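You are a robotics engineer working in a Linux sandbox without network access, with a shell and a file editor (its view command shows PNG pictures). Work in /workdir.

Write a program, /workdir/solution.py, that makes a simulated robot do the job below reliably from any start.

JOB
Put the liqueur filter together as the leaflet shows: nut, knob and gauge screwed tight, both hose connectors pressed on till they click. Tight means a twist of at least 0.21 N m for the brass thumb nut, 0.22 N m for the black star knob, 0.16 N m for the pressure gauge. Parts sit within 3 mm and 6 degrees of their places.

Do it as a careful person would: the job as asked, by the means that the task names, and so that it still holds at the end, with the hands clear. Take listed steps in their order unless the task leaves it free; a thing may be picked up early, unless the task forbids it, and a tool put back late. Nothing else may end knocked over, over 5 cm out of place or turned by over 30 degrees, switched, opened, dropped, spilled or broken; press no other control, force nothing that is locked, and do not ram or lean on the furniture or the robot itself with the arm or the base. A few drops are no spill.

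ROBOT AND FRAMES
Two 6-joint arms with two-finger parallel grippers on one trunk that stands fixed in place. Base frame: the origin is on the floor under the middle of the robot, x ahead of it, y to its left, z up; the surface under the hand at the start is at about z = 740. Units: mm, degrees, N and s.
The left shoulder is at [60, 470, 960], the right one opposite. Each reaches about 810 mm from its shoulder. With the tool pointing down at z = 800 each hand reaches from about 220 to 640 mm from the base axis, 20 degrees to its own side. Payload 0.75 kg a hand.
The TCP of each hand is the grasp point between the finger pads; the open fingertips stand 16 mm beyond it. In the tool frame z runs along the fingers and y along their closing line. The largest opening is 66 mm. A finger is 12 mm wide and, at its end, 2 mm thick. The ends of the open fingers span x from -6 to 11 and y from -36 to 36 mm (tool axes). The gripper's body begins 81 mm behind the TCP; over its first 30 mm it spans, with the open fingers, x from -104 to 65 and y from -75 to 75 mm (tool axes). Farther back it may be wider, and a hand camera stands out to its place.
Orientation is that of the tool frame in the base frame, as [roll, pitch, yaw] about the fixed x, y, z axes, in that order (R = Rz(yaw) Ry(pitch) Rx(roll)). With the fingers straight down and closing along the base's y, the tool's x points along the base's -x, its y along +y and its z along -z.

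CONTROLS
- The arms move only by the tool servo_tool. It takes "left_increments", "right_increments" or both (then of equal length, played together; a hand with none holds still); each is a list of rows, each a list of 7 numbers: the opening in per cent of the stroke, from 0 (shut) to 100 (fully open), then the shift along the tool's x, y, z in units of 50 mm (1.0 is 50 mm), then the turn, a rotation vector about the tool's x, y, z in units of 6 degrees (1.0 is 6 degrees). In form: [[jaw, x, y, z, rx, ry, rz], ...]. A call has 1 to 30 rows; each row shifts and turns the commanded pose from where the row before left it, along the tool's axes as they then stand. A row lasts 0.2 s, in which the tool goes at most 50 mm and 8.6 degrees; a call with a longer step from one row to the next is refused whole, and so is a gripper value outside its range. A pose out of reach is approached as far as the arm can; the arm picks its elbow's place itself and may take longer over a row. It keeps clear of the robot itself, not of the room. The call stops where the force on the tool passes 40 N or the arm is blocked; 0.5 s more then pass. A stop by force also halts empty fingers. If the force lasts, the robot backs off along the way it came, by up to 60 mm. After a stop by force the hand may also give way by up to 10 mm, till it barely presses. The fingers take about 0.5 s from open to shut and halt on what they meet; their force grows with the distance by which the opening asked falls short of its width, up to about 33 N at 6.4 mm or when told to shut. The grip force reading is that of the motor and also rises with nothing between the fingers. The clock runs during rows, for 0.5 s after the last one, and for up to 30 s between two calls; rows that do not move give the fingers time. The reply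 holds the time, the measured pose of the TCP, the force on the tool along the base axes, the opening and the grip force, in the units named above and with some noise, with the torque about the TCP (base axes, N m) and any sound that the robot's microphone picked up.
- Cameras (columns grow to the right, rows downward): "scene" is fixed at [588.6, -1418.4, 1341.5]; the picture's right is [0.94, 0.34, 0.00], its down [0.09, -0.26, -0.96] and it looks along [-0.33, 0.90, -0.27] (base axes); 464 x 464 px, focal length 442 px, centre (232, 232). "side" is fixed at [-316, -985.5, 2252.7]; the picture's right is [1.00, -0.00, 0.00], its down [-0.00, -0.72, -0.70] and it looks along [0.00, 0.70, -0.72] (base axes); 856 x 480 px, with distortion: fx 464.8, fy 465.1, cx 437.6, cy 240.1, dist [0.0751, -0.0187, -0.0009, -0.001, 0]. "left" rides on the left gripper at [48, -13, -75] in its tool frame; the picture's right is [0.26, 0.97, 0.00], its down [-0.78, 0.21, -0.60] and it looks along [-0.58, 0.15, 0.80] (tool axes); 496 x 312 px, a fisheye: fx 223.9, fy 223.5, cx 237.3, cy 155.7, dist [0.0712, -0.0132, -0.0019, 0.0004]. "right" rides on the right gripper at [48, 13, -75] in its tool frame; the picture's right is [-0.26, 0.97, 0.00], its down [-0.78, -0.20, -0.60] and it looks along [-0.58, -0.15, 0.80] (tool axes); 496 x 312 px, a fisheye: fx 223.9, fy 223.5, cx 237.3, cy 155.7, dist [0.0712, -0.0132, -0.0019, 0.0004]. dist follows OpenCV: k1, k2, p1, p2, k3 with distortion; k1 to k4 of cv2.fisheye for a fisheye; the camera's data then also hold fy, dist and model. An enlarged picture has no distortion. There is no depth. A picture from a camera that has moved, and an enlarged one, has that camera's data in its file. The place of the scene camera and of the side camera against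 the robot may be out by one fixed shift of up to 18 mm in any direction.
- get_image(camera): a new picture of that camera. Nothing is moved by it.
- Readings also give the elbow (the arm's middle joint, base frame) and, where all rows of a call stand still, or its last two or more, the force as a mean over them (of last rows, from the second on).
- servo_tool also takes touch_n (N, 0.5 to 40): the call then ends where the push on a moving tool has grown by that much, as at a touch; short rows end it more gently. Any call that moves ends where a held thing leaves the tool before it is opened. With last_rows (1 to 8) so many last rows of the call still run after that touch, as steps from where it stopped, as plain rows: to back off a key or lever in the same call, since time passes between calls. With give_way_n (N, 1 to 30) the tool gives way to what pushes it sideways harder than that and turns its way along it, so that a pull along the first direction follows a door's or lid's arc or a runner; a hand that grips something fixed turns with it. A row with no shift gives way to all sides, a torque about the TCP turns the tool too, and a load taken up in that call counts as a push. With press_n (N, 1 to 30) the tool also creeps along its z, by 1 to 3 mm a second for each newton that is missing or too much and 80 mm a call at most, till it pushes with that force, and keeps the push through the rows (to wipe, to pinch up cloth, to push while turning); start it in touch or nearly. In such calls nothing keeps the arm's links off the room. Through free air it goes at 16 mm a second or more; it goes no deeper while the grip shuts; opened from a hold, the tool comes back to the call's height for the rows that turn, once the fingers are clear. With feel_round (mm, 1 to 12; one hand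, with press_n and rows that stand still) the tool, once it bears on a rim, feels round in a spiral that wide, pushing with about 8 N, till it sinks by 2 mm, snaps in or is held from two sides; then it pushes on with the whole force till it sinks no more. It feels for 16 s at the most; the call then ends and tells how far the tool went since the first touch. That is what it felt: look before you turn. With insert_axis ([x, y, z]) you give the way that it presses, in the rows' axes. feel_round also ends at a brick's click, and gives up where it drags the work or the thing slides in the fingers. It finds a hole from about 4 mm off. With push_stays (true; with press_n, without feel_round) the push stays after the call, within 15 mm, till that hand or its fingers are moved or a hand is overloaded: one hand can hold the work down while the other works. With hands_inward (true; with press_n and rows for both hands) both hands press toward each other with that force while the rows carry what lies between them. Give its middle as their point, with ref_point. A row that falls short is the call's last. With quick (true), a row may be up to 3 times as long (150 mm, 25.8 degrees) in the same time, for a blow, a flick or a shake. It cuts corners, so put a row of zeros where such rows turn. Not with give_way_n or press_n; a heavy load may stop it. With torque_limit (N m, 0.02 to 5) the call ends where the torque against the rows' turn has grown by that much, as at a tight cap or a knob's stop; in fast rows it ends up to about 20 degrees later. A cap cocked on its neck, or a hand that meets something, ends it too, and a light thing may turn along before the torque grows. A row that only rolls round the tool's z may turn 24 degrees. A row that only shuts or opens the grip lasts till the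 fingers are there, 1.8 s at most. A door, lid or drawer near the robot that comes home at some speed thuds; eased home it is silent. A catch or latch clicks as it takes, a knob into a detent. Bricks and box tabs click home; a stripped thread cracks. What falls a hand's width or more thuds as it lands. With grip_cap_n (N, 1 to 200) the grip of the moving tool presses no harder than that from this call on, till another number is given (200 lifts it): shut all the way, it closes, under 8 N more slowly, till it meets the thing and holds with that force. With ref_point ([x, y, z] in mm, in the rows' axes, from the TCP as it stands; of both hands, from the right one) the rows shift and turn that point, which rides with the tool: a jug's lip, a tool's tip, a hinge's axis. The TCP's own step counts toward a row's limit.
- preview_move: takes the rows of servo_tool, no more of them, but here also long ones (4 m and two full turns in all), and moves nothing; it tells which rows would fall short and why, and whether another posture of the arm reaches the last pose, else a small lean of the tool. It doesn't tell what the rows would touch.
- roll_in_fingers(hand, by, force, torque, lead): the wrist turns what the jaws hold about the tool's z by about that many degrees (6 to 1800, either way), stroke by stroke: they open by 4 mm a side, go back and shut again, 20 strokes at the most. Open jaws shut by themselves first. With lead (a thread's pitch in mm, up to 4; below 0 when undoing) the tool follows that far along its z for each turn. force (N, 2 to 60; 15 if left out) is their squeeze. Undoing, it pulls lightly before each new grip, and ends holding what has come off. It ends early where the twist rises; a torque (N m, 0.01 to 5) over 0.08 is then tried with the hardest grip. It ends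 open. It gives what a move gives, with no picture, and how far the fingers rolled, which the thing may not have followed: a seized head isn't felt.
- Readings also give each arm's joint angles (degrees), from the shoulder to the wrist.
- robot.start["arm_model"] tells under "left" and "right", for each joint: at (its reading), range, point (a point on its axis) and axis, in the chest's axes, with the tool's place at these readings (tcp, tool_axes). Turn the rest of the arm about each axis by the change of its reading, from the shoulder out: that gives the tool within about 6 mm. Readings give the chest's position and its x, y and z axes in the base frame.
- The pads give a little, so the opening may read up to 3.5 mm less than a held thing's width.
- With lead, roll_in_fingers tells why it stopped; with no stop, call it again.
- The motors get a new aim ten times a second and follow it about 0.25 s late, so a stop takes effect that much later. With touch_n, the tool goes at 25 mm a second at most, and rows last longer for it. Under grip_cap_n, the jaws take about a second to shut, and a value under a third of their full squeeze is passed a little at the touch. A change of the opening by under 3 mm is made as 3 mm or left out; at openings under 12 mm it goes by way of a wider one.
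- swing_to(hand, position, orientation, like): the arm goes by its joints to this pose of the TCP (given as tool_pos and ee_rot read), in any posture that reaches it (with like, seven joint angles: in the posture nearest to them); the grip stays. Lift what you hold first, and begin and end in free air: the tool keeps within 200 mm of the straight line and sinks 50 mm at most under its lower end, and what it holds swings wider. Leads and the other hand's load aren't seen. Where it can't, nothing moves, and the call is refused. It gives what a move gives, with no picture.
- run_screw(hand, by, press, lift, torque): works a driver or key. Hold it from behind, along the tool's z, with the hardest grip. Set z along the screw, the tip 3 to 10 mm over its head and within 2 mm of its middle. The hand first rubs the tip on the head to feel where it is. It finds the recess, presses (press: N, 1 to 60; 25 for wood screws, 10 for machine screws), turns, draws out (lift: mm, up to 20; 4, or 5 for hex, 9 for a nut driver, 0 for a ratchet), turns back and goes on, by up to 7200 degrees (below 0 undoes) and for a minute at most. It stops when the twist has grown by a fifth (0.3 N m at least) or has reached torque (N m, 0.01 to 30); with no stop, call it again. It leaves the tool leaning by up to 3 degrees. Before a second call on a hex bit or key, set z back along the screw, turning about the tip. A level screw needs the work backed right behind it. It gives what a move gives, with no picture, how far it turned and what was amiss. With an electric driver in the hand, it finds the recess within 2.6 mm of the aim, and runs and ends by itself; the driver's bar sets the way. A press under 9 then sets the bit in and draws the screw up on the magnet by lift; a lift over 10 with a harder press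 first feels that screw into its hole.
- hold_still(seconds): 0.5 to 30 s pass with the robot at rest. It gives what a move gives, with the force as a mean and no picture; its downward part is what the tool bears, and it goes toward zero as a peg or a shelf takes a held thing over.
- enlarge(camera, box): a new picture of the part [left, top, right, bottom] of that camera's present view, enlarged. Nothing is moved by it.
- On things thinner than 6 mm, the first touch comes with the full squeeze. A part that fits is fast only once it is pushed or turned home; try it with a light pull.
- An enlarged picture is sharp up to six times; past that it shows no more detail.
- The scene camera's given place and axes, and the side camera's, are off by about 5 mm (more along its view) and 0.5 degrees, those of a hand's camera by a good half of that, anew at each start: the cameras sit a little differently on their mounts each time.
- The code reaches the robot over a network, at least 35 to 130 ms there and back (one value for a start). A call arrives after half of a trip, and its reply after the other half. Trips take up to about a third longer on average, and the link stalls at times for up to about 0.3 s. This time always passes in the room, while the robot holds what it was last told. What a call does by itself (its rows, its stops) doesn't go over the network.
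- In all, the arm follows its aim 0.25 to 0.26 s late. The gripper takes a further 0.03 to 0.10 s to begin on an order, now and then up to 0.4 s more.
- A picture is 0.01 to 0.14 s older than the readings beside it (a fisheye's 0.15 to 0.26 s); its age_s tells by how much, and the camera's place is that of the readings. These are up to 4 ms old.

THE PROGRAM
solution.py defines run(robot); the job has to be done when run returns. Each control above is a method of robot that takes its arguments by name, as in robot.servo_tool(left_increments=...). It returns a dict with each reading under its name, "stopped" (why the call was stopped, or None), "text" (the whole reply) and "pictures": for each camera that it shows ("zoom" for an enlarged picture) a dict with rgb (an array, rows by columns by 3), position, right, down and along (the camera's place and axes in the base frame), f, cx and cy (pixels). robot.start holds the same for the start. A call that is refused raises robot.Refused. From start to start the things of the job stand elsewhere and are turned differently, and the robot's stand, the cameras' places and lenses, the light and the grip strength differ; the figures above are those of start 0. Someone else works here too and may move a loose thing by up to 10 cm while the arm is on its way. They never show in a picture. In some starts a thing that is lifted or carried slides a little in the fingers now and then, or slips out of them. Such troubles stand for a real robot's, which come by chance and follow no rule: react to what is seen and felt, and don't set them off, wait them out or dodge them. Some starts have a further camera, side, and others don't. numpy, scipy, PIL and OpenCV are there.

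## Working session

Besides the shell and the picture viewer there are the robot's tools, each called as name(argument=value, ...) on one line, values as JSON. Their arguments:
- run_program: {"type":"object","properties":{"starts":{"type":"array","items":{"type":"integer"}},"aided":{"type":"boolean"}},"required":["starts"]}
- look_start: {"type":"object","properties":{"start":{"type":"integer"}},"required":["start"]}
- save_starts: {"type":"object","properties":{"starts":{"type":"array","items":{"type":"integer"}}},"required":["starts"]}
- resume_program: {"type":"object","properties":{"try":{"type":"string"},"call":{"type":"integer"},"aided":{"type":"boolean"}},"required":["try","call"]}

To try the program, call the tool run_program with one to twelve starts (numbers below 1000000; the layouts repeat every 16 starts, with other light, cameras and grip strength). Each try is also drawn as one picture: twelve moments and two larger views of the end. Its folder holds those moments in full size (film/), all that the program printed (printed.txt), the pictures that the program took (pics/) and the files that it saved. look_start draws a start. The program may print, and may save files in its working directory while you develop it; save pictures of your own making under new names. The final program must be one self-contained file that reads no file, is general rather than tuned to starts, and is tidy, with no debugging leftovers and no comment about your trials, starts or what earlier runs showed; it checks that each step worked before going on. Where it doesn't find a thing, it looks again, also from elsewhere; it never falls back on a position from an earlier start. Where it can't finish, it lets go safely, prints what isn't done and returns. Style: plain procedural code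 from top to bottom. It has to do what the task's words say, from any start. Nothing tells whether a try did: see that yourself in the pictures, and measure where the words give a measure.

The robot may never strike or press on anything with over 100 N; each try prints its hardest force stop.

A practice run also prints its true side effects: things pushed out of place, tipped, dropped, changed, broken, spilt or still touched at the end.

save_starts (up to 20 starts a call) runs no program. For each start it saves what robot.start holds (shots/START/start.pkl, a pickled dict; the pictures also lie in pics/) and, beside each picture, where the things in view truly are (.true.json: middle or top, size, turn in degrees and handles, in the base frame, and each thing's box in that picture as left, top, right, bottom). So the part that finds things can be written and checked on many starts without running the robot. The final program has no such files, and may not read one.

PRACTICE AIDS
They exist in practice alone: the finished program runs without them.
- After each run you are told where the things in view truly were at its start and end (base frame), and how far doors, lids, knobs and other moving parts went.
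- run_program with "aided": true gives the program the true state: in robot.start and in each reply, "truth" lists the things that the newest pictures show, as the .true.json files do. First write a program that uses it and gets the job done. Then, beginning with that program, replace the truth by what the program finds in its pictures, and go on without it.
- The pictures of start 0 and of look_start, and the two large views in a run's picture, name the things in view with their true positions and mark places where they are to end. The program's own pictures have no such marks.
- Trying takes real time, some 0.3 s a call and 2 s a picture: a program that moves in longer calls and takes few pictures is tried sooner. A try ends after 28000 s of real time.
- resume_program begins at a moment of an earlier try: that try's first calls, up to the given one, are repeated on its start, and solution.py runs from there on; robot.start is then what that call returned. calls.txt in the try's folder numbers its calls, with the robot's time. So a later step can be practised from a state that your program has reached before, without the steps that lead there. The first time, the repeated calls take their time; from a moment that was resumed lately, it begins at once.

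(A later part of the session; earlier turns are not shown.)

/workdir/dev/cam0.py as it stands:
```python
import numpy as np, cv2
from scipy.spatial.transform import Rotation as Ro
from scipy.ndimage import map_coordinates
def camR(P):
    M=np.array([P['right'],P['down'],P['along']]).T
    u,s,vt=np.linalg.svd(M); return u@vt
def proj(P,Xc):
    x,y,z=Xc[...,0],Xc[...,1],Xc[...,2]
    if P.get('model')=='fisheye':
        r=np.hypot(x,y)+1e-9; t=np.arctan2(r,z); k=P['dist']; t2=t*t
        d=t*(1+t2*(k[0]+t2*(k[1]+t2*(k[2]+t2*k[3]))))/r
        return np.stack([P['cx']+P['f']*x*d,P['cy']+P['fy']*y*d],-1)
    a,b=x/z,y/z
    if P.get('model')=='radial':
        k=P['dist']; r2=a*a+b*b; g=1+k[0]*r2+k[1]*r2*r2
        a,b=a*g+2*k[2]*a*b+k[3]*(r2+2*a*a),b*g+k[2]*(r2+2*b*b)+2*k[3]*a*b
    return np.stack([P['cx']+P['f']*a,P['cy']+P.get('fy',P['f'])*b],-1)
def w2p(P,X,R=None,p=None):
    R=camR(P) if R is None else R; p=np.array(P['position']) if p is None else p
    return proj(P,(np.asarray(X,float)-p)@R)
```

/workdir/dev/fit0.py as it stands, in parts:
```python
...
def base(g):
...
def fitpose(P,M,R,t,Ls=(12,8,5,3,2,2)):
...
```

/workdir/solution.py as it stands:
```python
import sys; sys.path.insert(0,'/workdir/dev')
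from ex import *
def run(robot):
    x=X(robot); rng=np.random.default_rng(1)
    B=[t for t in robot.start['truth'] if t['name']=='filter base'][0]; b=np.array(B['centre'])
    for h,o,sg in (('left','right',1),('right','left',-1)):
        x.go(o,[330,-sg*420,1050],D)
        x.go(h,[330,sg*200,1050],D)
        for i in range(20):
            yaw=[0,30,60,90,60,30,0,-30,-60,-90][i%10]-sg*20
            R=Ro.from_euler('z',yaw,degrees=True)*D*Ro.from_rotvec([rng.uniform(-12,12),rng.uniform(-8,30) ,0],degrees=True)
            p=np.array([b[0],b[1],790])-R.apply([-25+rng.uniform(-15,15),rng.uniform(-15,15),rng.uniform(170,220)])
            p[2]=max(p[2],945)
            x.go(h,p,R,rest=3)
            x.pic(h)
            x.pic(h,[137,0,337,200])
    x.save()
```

View /workdir/dev/v.png

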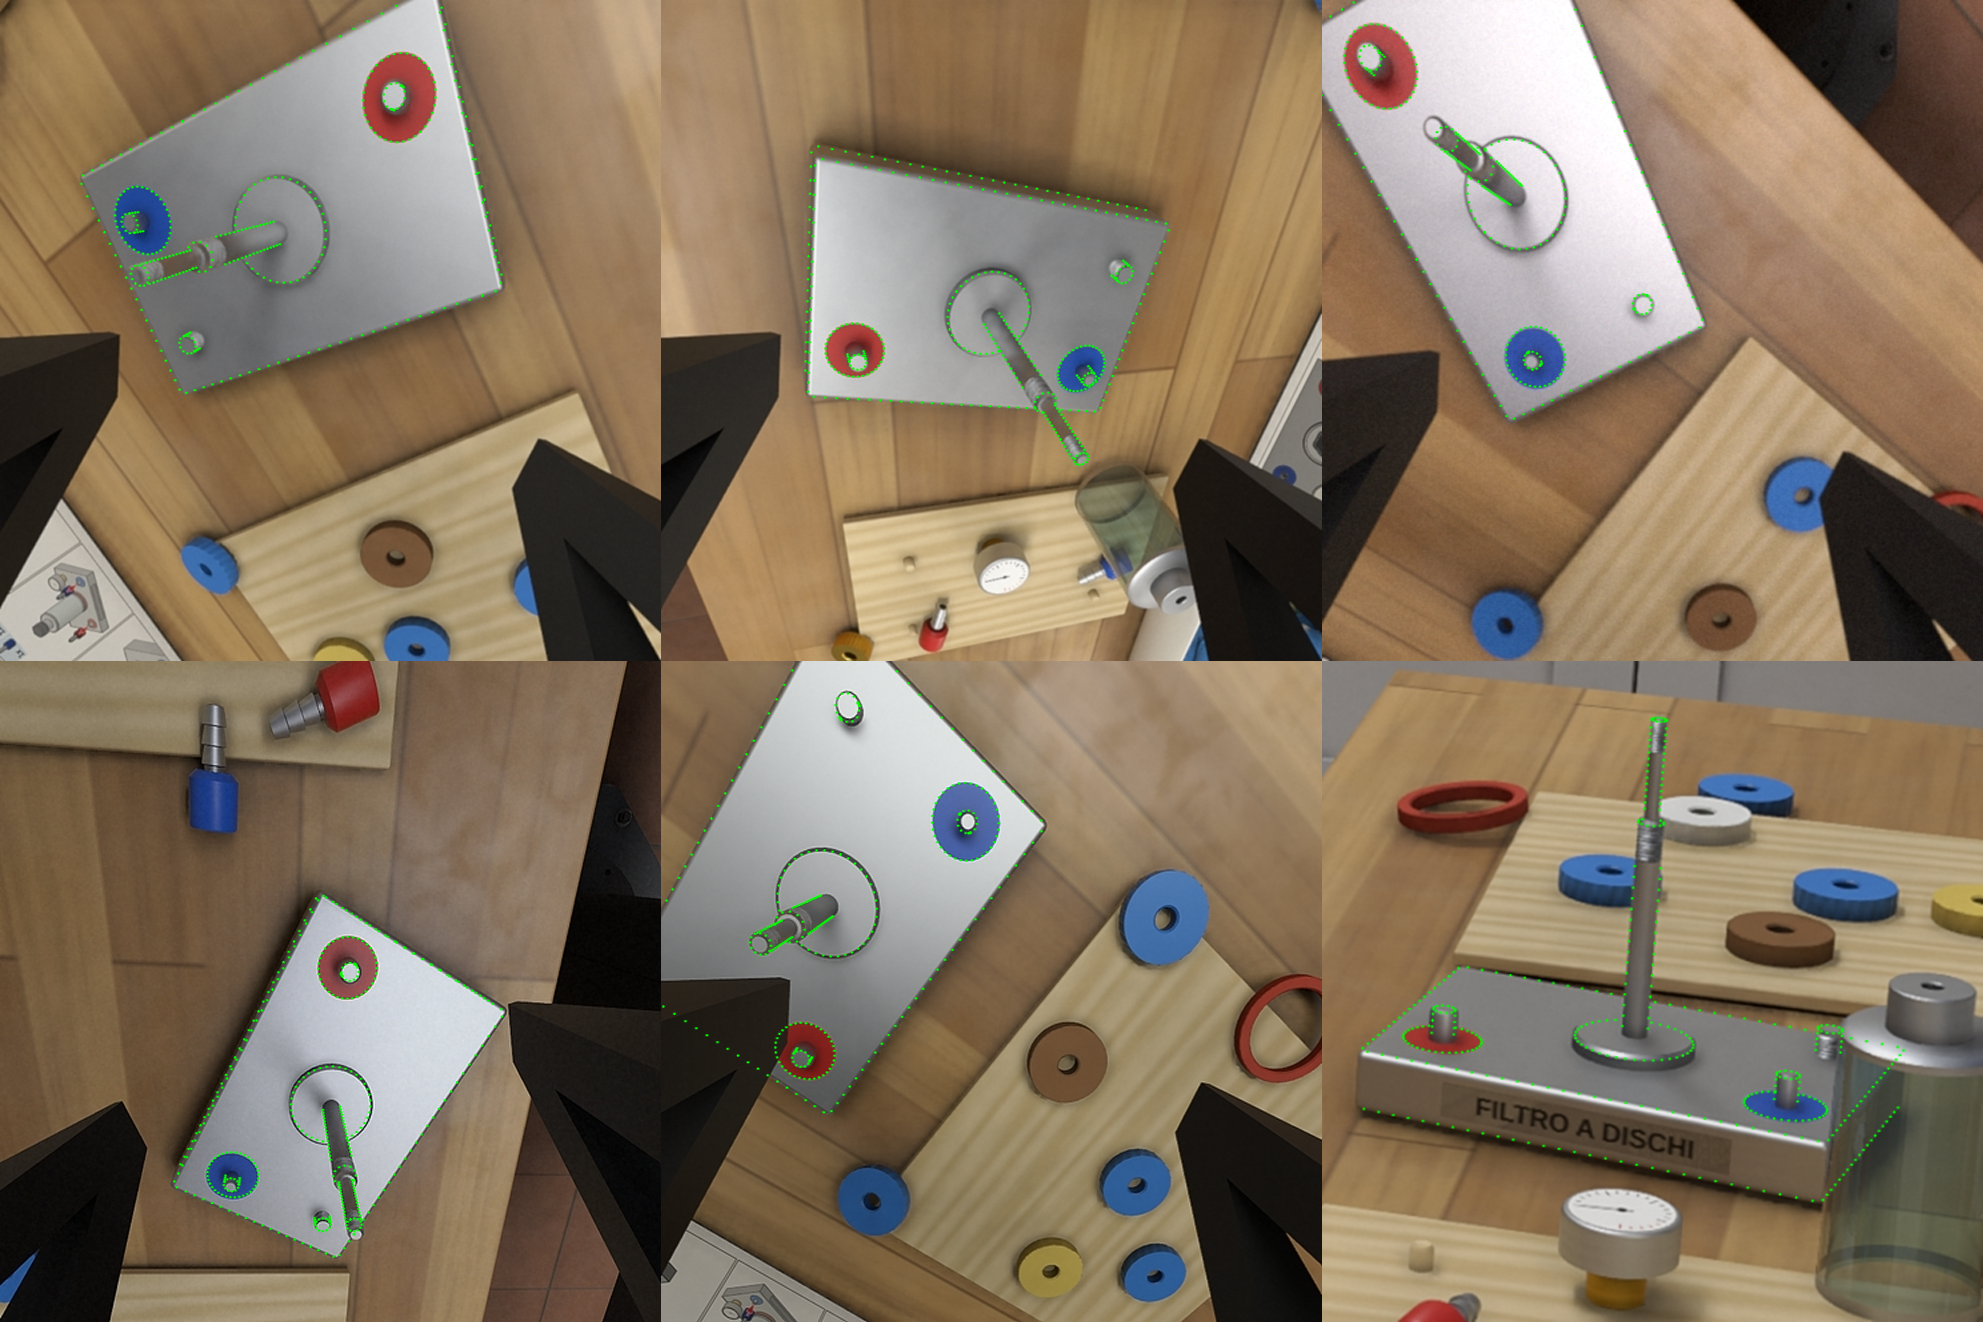

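```bash
cd /workdir/dev; cat > a5.py <<'E'
from fit0 import *
import pickle
np.set_printoptions(suppress=True,precision=1,linewidth=200)
g=pickle.load(open('g.pkl','rb')); g.update(h=24,top=157.2)
V=pickle.load(open('views.pkl','rb')); out=[]
for v in V:
    if v['run']=='fix' or v['P'].get('model')=='fisheye': continue
    P=v['P']; R,t,q,n=fitpose(P,base(g),v['R'],v['t'],(5,4,3,2,2))
    if q<.55 or n<280: continue
    h=v['h']; r=v['r']; Rt=Ro.from_euler('xyz',r[h+'_ee_rot'],degrees=True).as_matrix(); pt=np.array(r[h+'_tool_pos'])
    C=camR(P); pc=np.array(P['position'])
    Ct=v['Rw']@R.T; pct=v['pw']-Ct@t
    dR=Ct@C.T; ptt=pct+dR@(pt-pc)
    out.append(dict(run=v['run'],h=h,q=np.array(r[h+'_joint angles']),Rt=Rt,pt=pt,dR=dR,dp=ptt-pt,f=r.get(h+'_mean force'),cam=Rt.T@(pc-pt),Rc=Rt.T@C))
    if v['run']=='004_start7': print(h,out[-1]['q'],'rot',Ro.from_matrix(dR).as_rotvec(degrees=True),'pos',ptt-pt,round(q,2),out[-1]['cam'])
pickle.dump(out,open('errs.pkl','wb'))
E
python3 a5.py
```

```text
left [ 46.9  54.8   0.   13.3  10.7 125.5  40.7] rot [2.9 0.8 2.3] pos [  1.8 -12.    7.3] 0.61 [ 48.  -13.2 -74.3]
left [44.1 28.8  0.  64.6 12.4 90.7 60.6] rot [-1.1  0.3  2.6] pos [-3.9  3.5  3.3] 0.78 [ 47.7 -13.3 -73.8]
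left [51.   7.6  0.  94.8  3.7 61.8 96.5] rot [0.4 2.8 2.7] pos [ 3.4 -7.2  8.8] 0.58 [ 48.2 -13.2 -73.9]
left [ 60.8   9.3   0.   86.9  -9.6  71.2 110.6] rot [-1.8  0.8  2.7] pos [-5.3  0.2  2.8] 0.61 [ 47.8 -13.  -73.8]
left [48.7  7.9  0.  87.5  5.8 76.4 65.1] rot [-3.1 -1.3  2.2] pos [-10.7   9.8  -7. ] 0.64 [ 47.9 -13.1 -73.9]
left [ 63.2   9.2   0.   90.  -13.4  71.7  55.4] rot [-3.  -1.3  2.6] pos [-12.3   7.1  -3.7] 0.68 [ 48.  -13.  -73.8]
left [ 50.3   2.7   0.  105.2   0.5  56.1   7.3] rot [-1.7  0.8  2.7] pos [-0.4  2.5  1.3] 0.65 [ 47.9 -13.4 -73.8]
left [ 57.1  52.1   0.   15.8 -11.  124.1 -13. ] rot [-2.9 -1.5  2.2] pos [-5.1  9.6  0.4] 0.77 [ 48.  -13.1 -74. ]
left [ 61.8  20.1   0.   74.4 -15.9  84.6 -31.9] rot [-2.   0.2  2.6] pos [0.1 1.7 3.1] 0.62 [ 47.8 -13.3 -73.7]
left [45.8 23.3  0.  73.8 11.3 84.7 35.4] rot [-0.9  0.4  2.7] pos [-3.1  2.5  2.8] 0.64 [ 47.8 -13.  -73.7]
left [42.9 35.1  0.  51.7 13.1 98.8 65.2] rot [0.7 0.4 2.5] pos [-3.1 -3.4  7.2] 0.71 [ 47.9 -12.9 -73.8]
left [ 55.6  16.3   0.   77.   -4.2  77.9 138.1] rot [-1.8  0.4  2.6] pos [-5.7 -0.4  3.1] 0.77 [ 47.8 -13.2 -73.7]
left [48.5 15.5  0.  81.   5.5 76.2 99.2] rot [0.4 1.8 2.7] pos [ 0.6 -6.2  7.3] 0.7 [ 48.  -13.2 -74. ]
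left [47.8 32.8  0.  50.4  6.5 99.8 70.9] rot [-0.9  0.3  2.5] pos [-3.8  2.2  4.4] 0.76 [ 47.9 -13.1 -73.9]
left [ 55.2   2.6   0.  100.   -4.9  63.5  49.8] rot [-3.9 -1.7  2.3] pos [-11.7  10.9  -9. ] 0.7 [ 47.6 -13.1 -73.7]
left [ 50.2   5.9   0.  100.5  -2.7  60.9 -16.6] rot [-2.1  0.5  2.7] pos [ 0.3  2.7 -0. ] 0.61 [ 47.8 -13.  -73.9]
left [ 53.9   1.    0.  103.4  -7.3  59.2 -40.4] rot [-2.3  0.6  2.6] pos [0.5 2.  0.7] 0.59 [ 47.6 -13.  -73.9]
right [ 46.6  20.1   0.   74.7   6.9  81.2 -28.2] rot [-1.8 -0.9  0.2] pos [-0.  -3.4  1.6] 0.68 [ 49.8  12.8 -75.3]
right [ 51.3  53.6   0.   15.4   0.1 118.8 -50.8] rot [-3.8 -1.9 -0.8] pos [-3.9  5.3  9.4] 0.68 [ 49.8  13.3 -75.5]
right [ 51.4  54.3   0.   14.1  -0.2 119.8 -50.7] rot [-3.6 -1.8 -0.9] pos [-3.5  3.7  9.1] 0.66 [ 49.5  13.  -75.3]
right [ 32.9  20.8   0.   84.5  25.8  76.1 -43.8] rot [-1.6 -0.2  0.8] pos [-0.8 -4.  -2.3] 0.75 [ 49.9  12.9 -75.4]
right [27.5 24.7  0.  81.  38.5 81.2 28.5] rot [-1.7  0.3  1.3] pos [ 2.1 -4.5 -2.7] 0.71 [ 49.7  12.9 -75.4]
right [ 35.9  12.6   0.   89.5  20.6  71.8 -48.4] rot [-1.8 -0.3  0.5] pos [-1.2 -4.3 -0.5] 0.77 [ 49.8  12.9 -75.3]
right [ 50.8  53.9   0.   15.   -0.7 118.8 -58.6] rot [-3.3 -1.2 -0.7] pos [-4.3  2.1  6.2] 0.74 [ 49.8  12.9 -75.7]
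right [  38.2   25.     0.    67.4   16.2   86.8 -100.8] rot [-1.6 -0.5  0.1] pos [-0.2 -7.7  0.6] 0.7 [ 49.6  12.8 -75.4]
right [ 38.2  15.8   0.   88.4  17.8  68.4 -74.7] rot [-1.5 -0.5  0.5] pos [-2.  -5.5 -1.8] 0.74 [ 49.8  12.7 -75.3]
right [ 28.   16.5   0.   94.3  33.1  66.3 -63. ] rot [-1.7  0.1  1. ] pos [-2.3 -3.6 -1.9] 0.72 [ 49.8  12.7 -75.3]
```

```bash
cd /workdir/dev; cat > kin0.py <<'E'
import numpy as np
from scipy.spatial.transform import Rotation as Ro
def rot(a,d): return Ro.from_rotvec(np.array(a,float)*np.radians(d)).as_matrix()
def fk(h,q):
    "q: 6 angles. returns tcp, R, axes, points"
    s=1 if h=='left' else -1; S=np.array([60,470.*s,960]); ax=[];pt=[]
    R=rot([0,0,-s],q[0]); ax.append(np.array([0,0,-s*1.])); pt.append(S)
    ax.append(R[:,1]); pt.append(S); R=R@rot([0,1,0],q[1]); E=S+R@[60,0,300]
    ax.append(R[:,1]); pt.append(E); R=R@rot([0,1,0],q[2]); W=E+R@[0,0,300]
    ax.append(-s*R[:,2]); pt.append(W); R=R@rot([0,0,-s],q[3])
    ax.append(R[:,1]); pt.append(W); R=R@rot([0,1,0],q[4])
    ax.append(-s*R[:,2]); pt.append(W); R=R@rot([0,0,-s],q[5])
    return W+199.8*R[:,2],R,np.array(ax),np.array(pt)
def gravity(h,q):
    p,R,ax,pt=fk(h,q); W=pt[3]
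    ms=[(1,.79,(pt[1]+pt[2])/2+(pt[2]-pt[1])*.19),(2,.32,pt[2]+(W-pt[2])*.35),(3,.41,pt[2]+(W-pt[2])*.84),(4,.085,W+47*R[:,2]),(5,.85,W+108*R[:,2]-17*R[:,0])]
    return np.array([sum(ax[j]@np.cross((c-pt[j])/1000,[0,0,-9.81*m]) for k,m,c in ms if k>=j) for j in range(6)])
E
cat > a6.py <<'E'
from kin0 import *
import pickle
np.set_printoptions(suppress=True,precision=2,linewidth=200)
E=pickle.load(open('errs.pkl','rb'))
for run in('004_start0','004_start7','004_start10'):
  for h in('left','right'):
    rows=[]
    for e in E:
        if e['run']!=run or e['h']!=h: continue
        q=np.delete(e['q'],2); p,R,ax,pt=fk(h,q)
        J=np.vstack([np.cross(ax,p-pt).T,ax.T]); d=np.degrees(np.linalg.solve(J,np.r_[e['dp'],Ro.from_matrix(e['dR']).as_rotvec()]))
        rows.append((gravity(h,q),d,q,p-e['pt'],Ro.from_matrix(R.T@e['Rt']).as_rotvec(degrees=True)))
    print(run,h,'fk err',np.abs([r[3] for r in rows]).max(0),np.abs([r[4] for r in rows]).max(0))
    for r in sorted(rows,key=lambda r:r[0][4]):
        if r[2][2]>35 and run!='004_start0': print('  tau',r[0],'dq',r[1])
E
python3 a6.py
```

```text
004_start0 left fk err [0.56 0.72 0.66] [0.1  0.13 0.17]
004_start0 right fk err [0.8  0.25 0.52] [0.1  0.08 0.09]
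004_start7 left fk err [0.8  0.82 0.62] [0.14 0.13 0.11]
  tau [ 0.    8.86  4.06 -0.09 -0.03  0.  ] dq [ 0.5   0.29 -1.87  0.12  1.58  3.49]
  tau [ 0.    8.68  4.06  0.03 -0.   -0.  ] dq [-0.22 -1.88  2.43  0.94 -1.32  2.29]
  tau [ 0.    8.36  4.09 -0.08  0.    0.01] dq [-0.43 -2.17  3.07  1.11 -1.9   1.75]
  tau [0.   7.2  4.13 0.16 0.04 0.02] dq [ 0.22 -1.37  1.5   0.9  -1.16  2.94]
  tau [ 0.    7.92  4.15 -0.1   0.08  0.02] dq [-0.34 -1.55  2.02  0.98 -1.28  1.99]
  tau [0.   7.16 4.16 0.05 0.1  0.02] dq [ 0.15  1.64 -3.86  0.66  3.39  3.13]
  tau [ 0.    7.68  4.22  0.18  0.13 -0.03] dq [-0.58 -1.02  0.77  1.12 -0.84  2.24]
  tau [0.   6.57 4.23 0.28 0.15 0.04] dq [ 0.18 -1.08  0.94  0.91 -0.6   3.01]
  tau [0.   6.45 4.27 0.04 0.19 0.02] dq [-0.17 -4.87  8.23  1.01 -6.72  1.29]
  tau [ 0.    6.6   4.28  0.31  0.22 -0.  ] dq [ 1.19 -3.78  6.19 -0.79 -4.68  5.16]
  tau [0.   6.39 4.24 0.08 0.24 0.04] dq [-0.29  2.2  -4.98  1.2   4.74  2.56]
  tau [0.   5.91 4.31 0.17 0.31 0.02] dq [ 0.35 -4.82  8.43 -0.08 -7.55  3.4 ]
  tau [ 0.    6.23  4.27 -0.    0.34 -0.02] dq [-0.87 -1.01  1.48  1.41 -1.69  1.52]
  tau [ 0.    5.75  4.33  0.    0.36 -0.04] dq [-0.84 -0.98  1.21  1.39 -1.58  1.69]
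  tau [0.   5.9  4.29 0.01 0.39 0.01] dq [-0.72 -0.9   1.03  1.34 -0.93  1.67]
004_start7 right fk err [0.88 0.55 0.48] [0.11 0.14 0.1 ]
  tau [ 0.    7.89  4.   -0.49 -0.05  0.06] dq [-0.12  1.03 -1.67 -1.75  1.91  0.3 ]
  tau [ 0.    8.01  4.08 -0.4  -0.01 -0.01] dq [-0.1  -0.64  0.62 -1.52  0.64  0.02]
  tau [ 0.    7.11  4.01 -0.52  0.05  0.03] dq [ 0.23  0.05 -0.25 -1.76  1.02  0.46]
  tau [ 0.    7.59  4.06 -0.46  0.05  0.05] dq [ 0.21  0.13 -0.18 -1.6   0.77  0.22]
  tau [ 0.    7.17  4.15 -0.38  0.14 -0.  ] dq [ 0.2  -0.49  0.74 -1.52  0.27  0.15]
  tau [ 0.    6.91  4.22 -0.39  0.17  0.02] dq [ 0.31 -0.11 -0.18 -1.79  0.98  0.6 ]
  tau [ 0.    7.73  4.27 -0.18  0.19  0.01] dq [ 0.5  -0.06 -0.4  -1.92  1.09  0.64]
004_start10 left fk err [0.76 1.   0.89] [0.11 0.11 0.09]
  tau [ 0.    9.08  4.    0.24 -0.08 -0.04] dq [ 1.68  1.18 -2.14 -4.33  0.29  4.07]
  tau [ 0.    9.19  4.   -0.05 -0.04 -0.  ] dq [ 1.47 -0.97  1.55 -4.48 -1.51  3.99]
  tau [ 0.    7.37  4.06  0.29 -0.01  0.03] dq [ 1.69 -0.14  0.04 -3.95  0.19  4.35]
  tau [ 0.    7.64  4.08  0.38 -0.01  0.02] dq [ 1.94 -0.29 -0.22 -4.23  0.51  4.25]
  tau [ 0.    8.43  4.1  -0.07  0.01  0.01] dq [ 1.4  -0.1   0.11 -4.32 -0.7   4.09]
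  tau [ 0.    8.07  4.17 -0.08  0.08  0.02] dq [ 1.76  0.33 -0.68 -4.61 -0.45  4.54]
  tau [ 0.    7.55  4.23  0.19  0.14 -0.04] dq [ 1.02  4.3  -8.69 -2.61  5.55  1.02]
  tau [0.   6.35 4.27 0.28 0.2  0.04] dq [ 3.03 -1.01  2.75 -6.28 -2.42  6.57]
  tau [0.   6.39 4.3  0.03 0.22 0.03] dq [ 2.22 -1.6   2.92 -5.1  -3.14  5.09]
  tau [ 0.    6.37  4.29 -0.03  0.33 -0.02] dq [ 2.18 -0.17  0.21 -4.49 -1.32  5.17]
  tau [ 0.    5.8   4.35 -0.03  0.36 -0.04] dq [ 2.42 -0.33  0.42 -4.41 -1.39  5.39]
  tau [ 0.    5.86  4.3  -0.04  0.4   0.  ] dq [ 2.19 -0.16  0.24 -4.92 -1.4   5.42]
004_start10 right fk err [0.55 0.59 0.87] [0.06 0.13 0.15]
  tau [ 0.    7.67  4.08 -0.47  0.02  0.06] dq [-1.22  1.64 -3.72  0.57  4.03  1.5 ]
  tau [ 0.    7.54  4.13 -0.45  0.09  0.04] dq [-1.69  0.57 -0.54  2.2   1.89 -0.99]
  tau [ 0.    6.65  4.05 -0.5   0.1   0.03] dq [-1.79  0.73 -0.69  2.34  2.2  -1.03]
  tau [ 0.    7.6   4.31 -0.17  0.23  0.01] dq [-1.15  1.27 -2.55  1.56  3.33 -0.37]
  tau [ 0.    6.83  4.23 -0.36  0.23 -0.01] dq [-1.6  -0.01  0.35  2.44  1.32 -1.14]
  tau [ 0.    6.83  4.29 -0.35  0.23  0.02] dq [-1.45  0.7  -1.13  1.95  2.31 -0.57]
```

```bash
cd /workdir/dev; cat > a7.py <<'E'
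from fit0 import *
from kin0 import *
import pickle
from scipy.optimize import least_squares
np.set_printoptions(suppress=True,precision=2,linewidth=200)
g=pickle.load(open('g.pkl','rb')); g.update(h=24,top=157.2); M=base(g)
V=pickle.load(open('views.pkl','rb'))
def pred(v,x):
    h=v['h']; q=np.delete(v['r'][h+'_joint angles'],2); p,R,ax,pt=fk(h,q); p2,R2,_,_=fk(h,q+x[:6]+x[12:18]*gravity(h,q))
    dR=R2@R.T; C=dR@camR(v['P'])@Ro.from_rotvec(x[9:12],degrees=True).as_matrix(); pc=p2+dR@(v['P']['position']-p)+R2@x[6:9]
    return C.T@Ro.from_euler('z',x[20],degrees=True).as_matrix()@v['Rw'], C.T@(v['pw']+[x[18],x[19],0]-pc)
sig=np.array([3]*6+[2]*3+[.3]*3+[.01,.1,.2,1,1,1]+[.3,.3,.3])
allv=[]
for run in('004_start0','004_start7','004_start10'):
  for h in('left','right'):
    S=[v for v in V if v['run']==run and v['h']==h and v['P'].get('model')!='fisheye']
    x=np.zeros(21)
    for it in range(4):
        G=[v for v in S if v['q']>.55 and v['n']>250]
        def res(x):
            o=[]
            for v in G:
                R,t=pred(v,x); o+=[Ro.from_matrix(R@v['R'].T).as_rotvec(degrees=True)/.3,(t-v['t'])/1.]
            return np.concatenate(o)
        def tot(x):
            r=res(x); return np.r_[np.sign(r)*np.sqrt(2*np.log1p(r*r/2)),x/sig]
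        x=least_squares(tot,x).x
        for v in S:
            R,t=pred(v,x); o=fitpose(v['P'],M,R,t,(7,5,3,2,2))
            if it==0: v['R'],v['t'],v['q'],v['n']=fitpose(v['P'],M,v['R'],v['t'],(3,2))
            if o[2]>v['q']-.01: v['R'],v['t'],v['q'],v['n']=o
    G=[v for v in S if v['q']>.55 and v['n']>250]; r=res(x).reshape(-1,6)*[.3,.3,.3,1,1,1]
    print(run,h,len(G),'off',x[:6],'cam',x[6:12],'sag',x[12:18]); print('    rms',np.sqrt((r**2).mean(0)),'max',abs(r).max(0),np.mean([v['q'] for v in G]).round(2))
    if run=='004_start7' and h=='left':
        for v,rr in zip(G,r): print('      ',rr,round(v['q'],2),v['n'],v['r'].get(h+'_mean force'))
    allv+=G
pickle.dump(allv,open('views2.pkl','wb'))
E
time python3 a7.py
```

```text
004_start0 left 20 off [ 2.19 -0.51  0.98 -4.55 -1.98  0.86] cam [-0.92  1.28  1.69 -0.29 -0.05 -0.07] sag [-0.    0.01 -0.    0.31 -0.56  0.03]
    rms [0.16 0.12 0.08 0.34 0.48 0.53] max [0.37 0.26 0.16 0.67 1.13 0.98] 0.71
004_start0 right 15 off [-1.65 -3.17  2.93  4.86 -2.5   0.31] cam [ 3.09 -1.06 -0.35 -0.52 -0.01  0.04] sag [ 0.    0.12  0.02  0.06 -0.33 -0.29]
    rms [0.53 0.53 0.27 1.84 1.6  2.07] max [1.41 1.38 0.76 4.77 5.74 5.06] 0.68
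004_start7 left 20 off [-0.07 -0.91  0.49  0.83 -0.34  2.53] cam [ 0.42  2.88  1.74  0.09  0.   -0.1 ] sag [ 0.    0.01 -0.01  0.66 -0.18 -0.12]
    rms [0.68 0.29 0.27 0.4  0.62 0.95] max [2.1  1.   0.92 0.68 1.13 2.81] 0.68
       [ 0.17 -0.27 -0.12  0.67 -0.08 -0.27] 0.81 315 None
       [ 0.07 -0.04  0.07  0.3   0.37  0.  ] 0.8 326 [3.32, -2.92, 0.48]
       [ 0.15 -0.47 -0.21 -0.13 -0.11  0.19] 0.61 289 [2.36, -2.33, 0.24]
       [-0.23 -0.17 -0.02  0.08 -1.13 -0.23] 0.74 269 [-1.06, 3.37, -0.76]
       [-0.14  0.12 -0.1  -0.59  0.58 -0.98] 0.6 280 [1.52, -2.95, 0.42]
       [-0.09  0.07  0.17  0.54  0.62 -0.37] 0.61 354 [-0.72, 0.53, -1.38]
       [-2.1  -1.   -0.92 -0.5  -0.42  0.83] 0.67 332 [-0.11, 0.16, 0.84]
       [ 0.   -0.08 -0.08  0.33 -0.77 -0.06] 0.65 366 [2.17, -2.56, 0.09]
       [-1.99 -0.04 -0.49 -0.27 -0.38  1.56] 0.76 368 None
       [-0.29  0.03 -0.12  0.23  0.63 -0.52] 0.63 379 [1.91, -3.75, 0.62]
       [ 0.09  0.03  0.07  0.21 -0.45 -0.53] 0.64 325 [2.49, -2.7, 0.37]
       [-0.05  0.28  0.13  0.68  0.82 -0.12] 0.74 323 [-3.32, 3.31, -1.02]
       [-0.04  0.14  0.14  0.24  0.46 -2.81] 0.61 273 [1.32, -2.64, 0.38]
       [ 0.19 -0.05 -0.08 -0.41  0.13 -1.08] 0.77 287 [2.58, -3.39, 0.67]
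       [ 0.33 -0.27  0.33  0.18  0.78 -0.6 ] 0.71 276 [1.47, -2.1, 0.78]
       [ 0.01 -0.2  -0.07  0.2   0.88  0.1 ] 0.77 316 [-3.31, 3.09, -1.45]
       [-0.01  0.31  0.15  0.31 -0.39  0.4 ] 0.62 333 [1.7, -2.33, 0.64]
       [ 0.05 -0.03 -0.02 -0.56 -0.79  0.61] 0.65 273 [-2.45, 4.44, -1.48]
       [-0.54 -0.25 -0.18 -0.39 -1.04  1.57] 0.62 385 [1.75, -2.75, 0.19]
       [-0.58  0.02 -0.08 -0.37 -0.08  0.72] 0.58 395 [1.97, -2.02, 0.37]
004_start7 right 15 off [ 0.14  0.58 -0.02 -1.76  1.21  0.41] cam [-0.84  1.68 -0.27 -0.14 -0.08 -0.1 ] sag [ 0.   -0.06 -0.1   0.17 -0.01  0.1 ]
    rms [0.78 0.42 0.38 1.15 2.8  1.07] max [ 2.84  1.42  1.08  3.13 10.66  2.9 ] 0.72
004_start10 left 20 off [ 1.68  0.02  0.22 -4.01 -0.53  3.92] cam [-2.65  0.52 -0.73 -0.51  0.21  0.11] sag [-0.    0.   -0.04  0.28 -0.    0.02]
    rms [0.53 0.4  0.25 0.57 0.55 1.2 ] max [1.75 1.38 1.11 1.79 1.31 4.03] 0.7
004_start10 right 11 off [-1.26  0.65 -0.56  1.68  2.1  -0.18] cam [-2.15  0.46 -2.61 -0.21  0.03  0.  ] sag [-0.   -0.   -0.03  0.28  0.11  0.21]
    rms [0.61 0.3  0.58 1.32 4.33 3.44] max [ 1.36  0.8   1.79  3.63 13.31 11.21] 0.77
real	1m6.935s
user	1m5.443s
sys	0m1.451s
```

```bash
cd /workdir
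mkdir -p dev/src; cat > dev/src/s1_core.py <<'E'
"""Puts the liqueur filter together: ring, discs and pads, nut, bell, knob, gauge, hose connectors."""
from types import SimpleNamespace as Bag

import cv2
import numpy as np
from scipy.spatial.transform import Rotation

HANDS = ("left", "right")
UP = np.array([0.0, 0.0, 1.0])
STROKE = 66.0
UPPER_ARM, ELBOW_BEND, FOREARM, HAND_LENGTH = 305.94, 11.31, 300.0, 199.8
JOINT_LOW = np.array([-170.0, -100.0, 20.0, -120.0, 14.0, -171.0])
JOINT_HIGH = np.array([170.0, 68.0, 170.0, 120.0, 123.0, 171.0])

S = Bag()


class Trouble(Exception):
    """A step did not work."""


# ---------------------------------------------------------------- geometry

def unit(v):
    v = np.asarray(v, float)
    return v / (np.linalg.norm(v) + 1e-12)


def turn(axis, degrees):
    return cv2.Rodrigues(unit(axis) * np.radians(degrees))[0]


def from_rotvec(degrees):
    return cv2.Rodrigues(np.radians(np.asarray(degrees, float)))[0]


def to_rotvec(R):
    return Rotation.from_matrix(R).as_rotvec(degrees=True)


def about_y(degrees):
    c, s = np.cos(np.radians(degrees)), np.sin(np.radians(degrees))
    return np.array([[c, 0, s], [0, 1, 0], [-s, 0, c]])


def about_z(degrees):
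    c, s = np.cos(np.radians(degrees)), np.sin(np.radians(degrees))
    return np.array([[c, -s, 0], [s, c, 0], [0, 0, 1]])


def angle(a, b):
    return np.degrees(np.arctan2(np.linalg.norm(np.cross(a, b)), np.dot(a, b)))


def bearing(v):
    return np.degrees(np.arctan2(v[1], v[0]))


def wrap(degrees):
    return (degrees + 180.0) % 360.0 - 180.0


def swing(a, b):
    """The shortest rotation that takes direction a to direction b."""
    axis = np.cross(a, b)
    if np.linalg.norm(axis) < 1e-9:
        axis = np.cross(a, [0.3, 0.5, 0.8])
    return turn(axis, angle(a, b))


def pose(R, p):
    T = np.eye(4)
    T[:3, :3], T[:3, 3] = R, p
    return T


def inverse(T):
    return pose(T[:3, :3].T, -T[:3, :3].T @ T[:3, 3])


def carry(T, points):
    return np.asarray(points, float) @ T[:3, :3].T + T[:3, 3]


def shifted(T, by):
    return pose(T[:3, :3], T[:3, 3] + by)


def turned(T, R, centre):
    return pose(R @ T[:3, :3], centre + R @ (T[:3, 3] - centre))


def between(A, B, share):
    R = A[:3, :3] @ from_rotvec(share * to_rotvec(A[:3, :3].T @ B[:3, :3]))
    return pose(R, A[:3, 3] + share * (B[:3, 3] - A[:3, 3]))


def gap(A, B):
    """Distance and angle between two poses."""
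    return np.linalg.norm(A[:3, 3] - B[:3, 3]), np.linalg.norm(to_rotvec(A[:3, :3].T @ B[:3, :3]))


def pointing(heading, lean):
    """Tool axes with the camera behind the fingers, which lean towards the heading."""
    return about_z(heading) @ about_y(180.0 - lean)


# ---------------------------------------------------------------- the arms

def forward(arm, q):
    R = about_z(-arm.side * q[0]) @ about_y(q[1])
    p = arm.shoulder + R @ [60.0, 0.0, 300.0]
    R = R @ about_y(q[2])
    p = p + FOREARM * R[:, 2]
    R = R @ about_z(-arm.side * q[3]) @ about_y(q[4]) @ about_z(-arm.side * q[5])
    return pose(R, p + HAND_LENGTH * R[:, 2])


def backward(arm, T):
    """Joint angles for a tool pose; a wrist out of reach gives an elbow angle below its limit."""
    d = T[:3, 3] - HAND_LENGTH * T[:3, 2] - arm.shoulder
    far = np.linalg.norm(d)
    slope = np.degrees(np.arctan2(np.hypot(d[0], d[1]), d[2]))
    upper, fore = (np.degrees(np.arccos(np.clip((a * a + far * far - b * b) / (2 * a * far), -1, 1)))
                   for a, b in ((UPPER_ARM, FOREARM), (FOREARM, UPPER_ARM)))
    q2 = slope - upper - ELBOW_BEND
    q3 = slope + fore - q2 - max(0.0, far - UPPER_ARM - FOREARM)
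    M = (about_z(bearing(d)) @ about_y(slope + fore)).T @ T[:3, :3]
    return np.array([-arm.side * bearing(d), q2, q3, -arm.side * bearing(M[:2, 2]),
                     np.degrees(np.arccos(np.clip(M[2, 2], -1, 1))), -arm.side * bearing((-M[2, 0], M[2, 1]))])


def as_true(arm, T):
    return forward(arm, backward(arm, T) + arm.fix[:6])


def joints_for(arm, T):
    """What the joints read when the tool truly is at T."""
    q = backward(arm, T) - arm.fix[:6]
    q[5] = wrap(q[5])
    return q


def slack(arm, T):
    """Degrees left to the nearest joint limit."""
    q = joints_for(arm, T)
    return min((q - JOINT_LOW).min(), (JOINT_HIGH - q).min())


def read_pose(reply, name):
    return pose(Rotation.from_euler("xyz", reply[name + "_ee_rot"], degrees=True).as_matrix(), reply[name + "_tool_pos"])


def take_readings(reply):
    S.reply = reply
    for arm in S.arms:
        arm.read = read_pose(reply, arm.name)
        arm.q = backward(arm, arm.read)
        arm.width = reply[arm.name + "_width"]
        arm.force = np.array(reply.get(arm.name + "_mean force") or reply[arm.name + "_force"])
        arm.torque = np.array(reply[arm.name + "_wrist_torque"])


def tool(arm):
    return forward(arm, arm.q + arm.fix[:6])


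def begin(robot):
    S.robot, S.arms = robot, []
    for name, side in zip(HANDS, (1, -1)):
        shoulder = np.add(robot.start["chest position"], robot.start["arm_model"][name]["point"][1])
        S.arms.append(Bag(name=name, side=side, shoulder=shoulder, fix=np.zeros(12), jaw=STROKE, held=None))
    take_readings(robot.start)
    for arm in S.arms:
        arm.aim = arm.read.copy()
        arm.mount = inverse(arm.read) @ camera_pose(robot.start["pictures"][arm.name])


def camera_pose(picture):
    u, _, vt = np.linalg.svd(np.array([picture["right"], picture["down"], picture["along"]]).T)
    return pose(u @ vt, picture["position"])


def rows_to(arm, aims, jaw):
    rows, last = [], arm.aim
    for T in aims:
        step = inverse(last) @ T
        rows.append([float(v) for v in (100 * jaw / STROKE, *(step[:3, 3] / 50), *(to_rotvec(step[:3, :3]) / 6))])
        last = T
    return rows


def send(arm, aims, **options):
    """Plays a list of aims (as the motors read them), one to a row. Tells why it stopped early, if it did."""
    for first in range(0, len(aims), 30):
        part = aims[first:first + 30]
        reply = S.robot.servo_tool(**{arm.name + "_increments": rows_to(arm, part, arm.jaw)}, **options)
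        take_readings(reply)
        arm.aim = part[-1]
        if reply["stopped"]:
            arm.aim = arm.read.copy()
            return reply["stopped"]
    return None
E
cat > dev/build.py <<'E'
import glob,sys
src=''.join(open(f).read()+'\n\n' for f in sorted(glob.glob('/workdir/dev/src/s*.py'))).rstrip()+'\n'
if len(sys.argv)>1: src+='\n\n'+open('/workdir/dev/devhooks.py').read()+'\n\n'+open(sys.argv[1]).read()
open('/workdir/solution.py','w').write(src)
open('/workdir/dev/lib.py','w').write(''.join(open(f).read()+'\n\n' for f in sorted(glob.glob('/workdir/dev/src/s*.py'))))
E
cat > dev/devhooks.py <<'E'
import pickle, time
np.set_printoptions(suppress=True, precision=2, linewidth=200)
def log(*a): print(*a, file=open('log.txt','a'))
E
cat > dev/t_fric.py <<'E'
def run(robot):
    begin(robot); rng=np.random.default_rng(0); out=[]
    for arm in S.arms:
      for p,lean in (([400,arm.side*200,960],0),([420,arm.side*60,950],25)):
        T=pose(pointing(bearing(np.array(p)-arm.shoulder),lean),p); q0=backward(arm,arm.aim); q1=backward(arm,T)
        send(arm,[forward(arm,q0+(q1-q0)*k/14) for k in range(1,15)])
        q=q1.copy()
        for i in range(36):
            qn=q+rng.normal(0,1,6)*[.25,.6,2.][i%3]*np.array([1,1,1,2,2,2])-.2*(q-q1)
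            send(arm,[forward(arm,(q+qn)/2),forward(arm,qn)]+[forward(arm,qn)]*(i%2)); q=qn
            out.append((arm.name,lean,q.copy(),arm.q.copy(),arm.force,arm.torque,S.reply[arm.name+'_joint angles']))
      T=pose(pointing(0,0),[330,arm.side*400,1000]); q1=backward(arm,T); send(arm,[forward(arm,q+(q1-q)*k/14) for k in range(1,15)])
    pickle.dump(out,open('out.pkl','wb'))
E
python3 dev/build.py dev/t_fric.py
```

```text
(no output)
```

run_program(starts=[0,3])

```text
start 0: the program ran to its end; ended at 176 s after 150 calls; force stops 0; side effects: none; picture: runs/005_start0/film.png
truly, at the start (base frame, mm): filter base middle [442.0, 110.0, 819.0], turned -10.0 degrees; red seal ring middle [324.0, 448.0, 748.0], turned 87.0 degrees; blue spacer disc middle [445.0, 523.0, 745.0], turned 116.0 degrees; brown filter pad middle [481.0, 295.0, 754.0], turned -132.0 degrees; blue spacer disc middle [609.0, 257.0, 752.0], turned -98.0 degrees; yellow filter pad middle [560.0, 365.0, 754.0], turned -90.0 degrees; blue spacer disc middle [502.0, 365.0, 754.0], turned -94.0 degrees; white filter pad middle [432.0, 449.0, 754.0], turned -176.0 degrees; blue spacer disc middle [404.0, 347.0, 754.0], turned 118.0 degrees; clear filter bell middle [553.0, -46.0, 804.0], turned 84.0 degrees; brass thumb nut middle [345.0, -177.0, 752.0], turned -72.0 degrees; black star knob middle [415.0, -275.0, 750.0], turned -96.0 degrees; pressure gauge middle [462.0, -86.0, 765.0], turned -40.0 degrees; red hose connector middle [415.0, -155.0, 760.0], turned 19.0 degrees; blue hose connector middle [558.0, -124.0, 760.0], turned -167.0 degrees; fittings board middle [478.0, -125.0, 749.0], turned -90.0 degrees
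truly, at the end (base frame, mm): filter base middle [442.0, 110.0, 819.0], turned -10.0 degrees; red seal ring middle [324.0, 448.0, 748.0], turned 87.0 degrees; blue spacer disc middle [445.0, 523.0, 745.0], turned 116.0 degrees; brown filter pad middle [481.0, 295.0, 754.0], turned -132.0 degrees; blue spacer disc middle [609.0, 257.0, 752.0], turned -98.0 degrees; yellow filter pad middle [560.0, 365.0, 754.0], turned -90.0 degrees; blue spacer disc middle [502.0, 365.0, 754.0], turned -94.0 degrees; white filter pad middle [432.0, 449.0, 754.0], turned -176.0 degrees; blue spacer disc middle [404.0, 347.0, 754.0], turned 118.0 degrees; clear filter bell middle [553.0, -46.0, 804.0], turned 84.0 degrees; brass thumb nut middle [345.0, -177.0, 752.0], turned -72.0 degrees; black star knob middle [415.0, -275.0, 750.0], turned -96.0 degrees; pressure gauge middle [462.0, -86.0, 765.0], turned -40.0 degrees; red hose connector middle [415.0, -155.0, 760.0], turned 19.0 degrees; blue hose connector middle [558.0, -124.0, 760.0], turned -167.0 degrees; disc board middle [478.0, 365.0, 744.0], turned -90.0 degrees

start 3: the program ran to its end; ended at 175 s after 150 calls; force stops 0; side effects: none; picture: runs/005_start3/film.png
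truly, at the start (base frame, mm): filter base middle [469.0, -63.0, 819.0], turned 11.0 degrees; red seal ring middle [446.0, 215.0, 753.0], turned -90.0 degrees; blue spacer disc middle [534.0, 373.0, 745.0], turned 60.0 degrees; brown filter pad middle [535.0, 97.0, 754.0], turned -1.0 degrees; blue spacer disc middle [631.0, 108.0, 754.0], turned -132.0 degrees; yellow filter pad middle [610.0, 215.0, 754.0], turned -90.0 degrees; blue spacer disc middle [528.0, 215.0, 754.0], turned -90.0 degrees; white filter pad middle [520.0, 295.0, 754.0], turned 33.0 degrees; blue spacer disc middle [449.0, 117.0, 754.0], turned -102.0 degrees; clear filter bell middle [599.0, -240.0, 804.0], turned -89.0 degrees; brass thumb nut middle [498.0, -234.0, 755.0], turned 51.0 degrees; black star knob middle [529.0, -354.0, 759.0], turned -107.0 degrees; pressure gauge middle [601.0, -320.0, 765.0], turned -89.0 degrees; red hose connector middle [401.0, -289.0, 760.0], turned 53.0 degrees; blue hose connector middle [407.0, -339.0, 760.0], turned -41.0 degrees; disc board middle [528.0, 215.0, 744.0], turned -90.0 degrees
truly, at the end (base frame, mm): filter base middle [469.0, -63.0, 819.0], turned 11.0 degrees; red seal ring middle [446.0, 215.0, 753.0], turned -90.0 degrees; blue spacer disc middle [534.0, 373.0, 745.0], turned 60.0 degrees; brown filter pad middle [535.0, 97.0, 754.0], turned -1.0 degrees; blue spacer disc middle [631.0, 108.0, 754.0], turned -132.0 degrees; yellow filter pad middle [610.0, 215.0, 754.0], turned -90.0 degrees; blue spacer disc middle [528.0, 215.0, 754.0], turned -90.0 degrees; white filter pad middle [520.0, 295.0, 754.0], turned 33.0 degrees; blue spacer disc middle [449.0, 117.0, 754.0], turned -102.0 degrees; clear filter bell middle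 [599.0, -240.0, 804.0], turned -89.0 degrees; brass thumb nut middle [498.0, -234.0, 755.0], turned 51.0 degrees; black star knob middle [529.0, -354.0, 759.0], turned -107.0 degrees; pressure gauge middle [601.0, -320.0, 765.0], turned -89.0 degrees; red hose connector middle [401.0, -289.0, 760.0], turned 53.0 degrees; blue hose connector middle [407.0, -339.0, 760.0], turned -41.0 degrees; fittings board middle [518.0, -282.0, 749.0], turned -89.0 degrees
```

```bash
cd /workdir/dev; cat > a8.py <<'E'
import pickle,numpy as np,cv2
np.set_printoptions(suppress=True,precision=2,linewidth=200)
im=np.full((1000,1800,3),255,np.uint8); row=0
for s in(0,3):
  O=pickle.load(open(f'../runs/005_start{s}/out.pkl','rb'))
  for h in('left','right'):
    for lean in(0,25):
        o=[x for x in O if x[0]==h and x[1]==lean]; c=np.array([x[2] for x in o]); m=np.array([x[3] for x in o]); e=(c-m)[1:]; dm=np.diff(m,axis=0)
        up=[e[dm[:,j]>.25,j] for j in range(6)]; dn=[e[dm[:,j]<-.25,j] for j in range(6)]
        print(s,h,lean,'bias',np.array([(u.mean()+d.mean())/2 for u,d in zip(up,dn)]),'dead',np.array([(u.mean()-d.mean())/2 for u,d in zip(up,dn)]),'sd',np.array([(u.std()+d.std())/2 for u,d in zip(up,dn)]))
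        for j in range(6):
            x0,y0=150+300*j,125+250*row; cv2.line(im,(x0-140,y0),(x0+140,y0),0); cv2.line(im,(x0,y0-120),(x0,y0+120),0)
            for k in range(len(e)): cv2.circle(im,(int(x0+np.clip(dm[k,j]*40,-140,140)),int(y0-e[k,j]*100)),3,(255,0,0) if lean else (0,0,255),-1 if k%2 else 1)
    row+=1
cv2.imwrite('v.png',im)
E
python3 a8.py
```

```text
0 left 0 bias [ 0.03 -0.52  0.25 -0.26 -0.25  0.12] dead [0.28 0.64 0.45 0.17 0.07 0.32] sd [0.13 0.15 0.26 0.13 0.17 0.17]
0 left 25 bias [ 0.2  -0.66  0.17  0.   -0.42  0.36] dead [0.3  0.74 0.52 0.09 0.15 0.26] sd [0.44 0.33 0.27 0.27 0.29 0.43]
0 right 0 bias [ 0.17  0.06 -0.33 -0.47  0.17  0.36] dead [0.3  0.62 0.45 0.11 0.12 0.36] sd [0.12 0.15 0.16 0.15 0.18 0.2 ]
0 right 25 bias [ 0.12 -0.1  -0.1  -0.43 -0.05  0.37] dead [0.32 0.7  0.31 0.17 0.1  0.27] sd [0.11 0.1  0.15 0.22 0.21 0.27]
3 left 0 bias [ 0.08 -0.21 -0.01 -0.34 -0.04  0.17] dead [0.28 0.66 0.19 0.17 0.16 0.3 ] sd [0.13 0.18 0.36 0.14 0.28 0.16]
3 left 25 bias [ 0.07 -0.29  0.   -0.16 -0.25  0.23] dead [0.26 0.68 0.44 0.09 0.15 0.24] sd [0.09 0.14 0.25 0.24 0.18 0.2 ]
3 right 0 bias [ 0.04 -0.39  0.17 -0.19 -0.1   0.08] dead [0.23 0.61 0.39 0.17 0.08 0.35] sd [0.11 0.2  0.29 0.17 0.21 0.23]
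3 right 25 bias [ 0.05 -0.41 -0.04 -0.05 -0.2   0.08] dead [0.26 0.71 0.3  0.12 0.11 0.28] sd [0.11 0.15 0.26 0.14 0.26 0.25]
```

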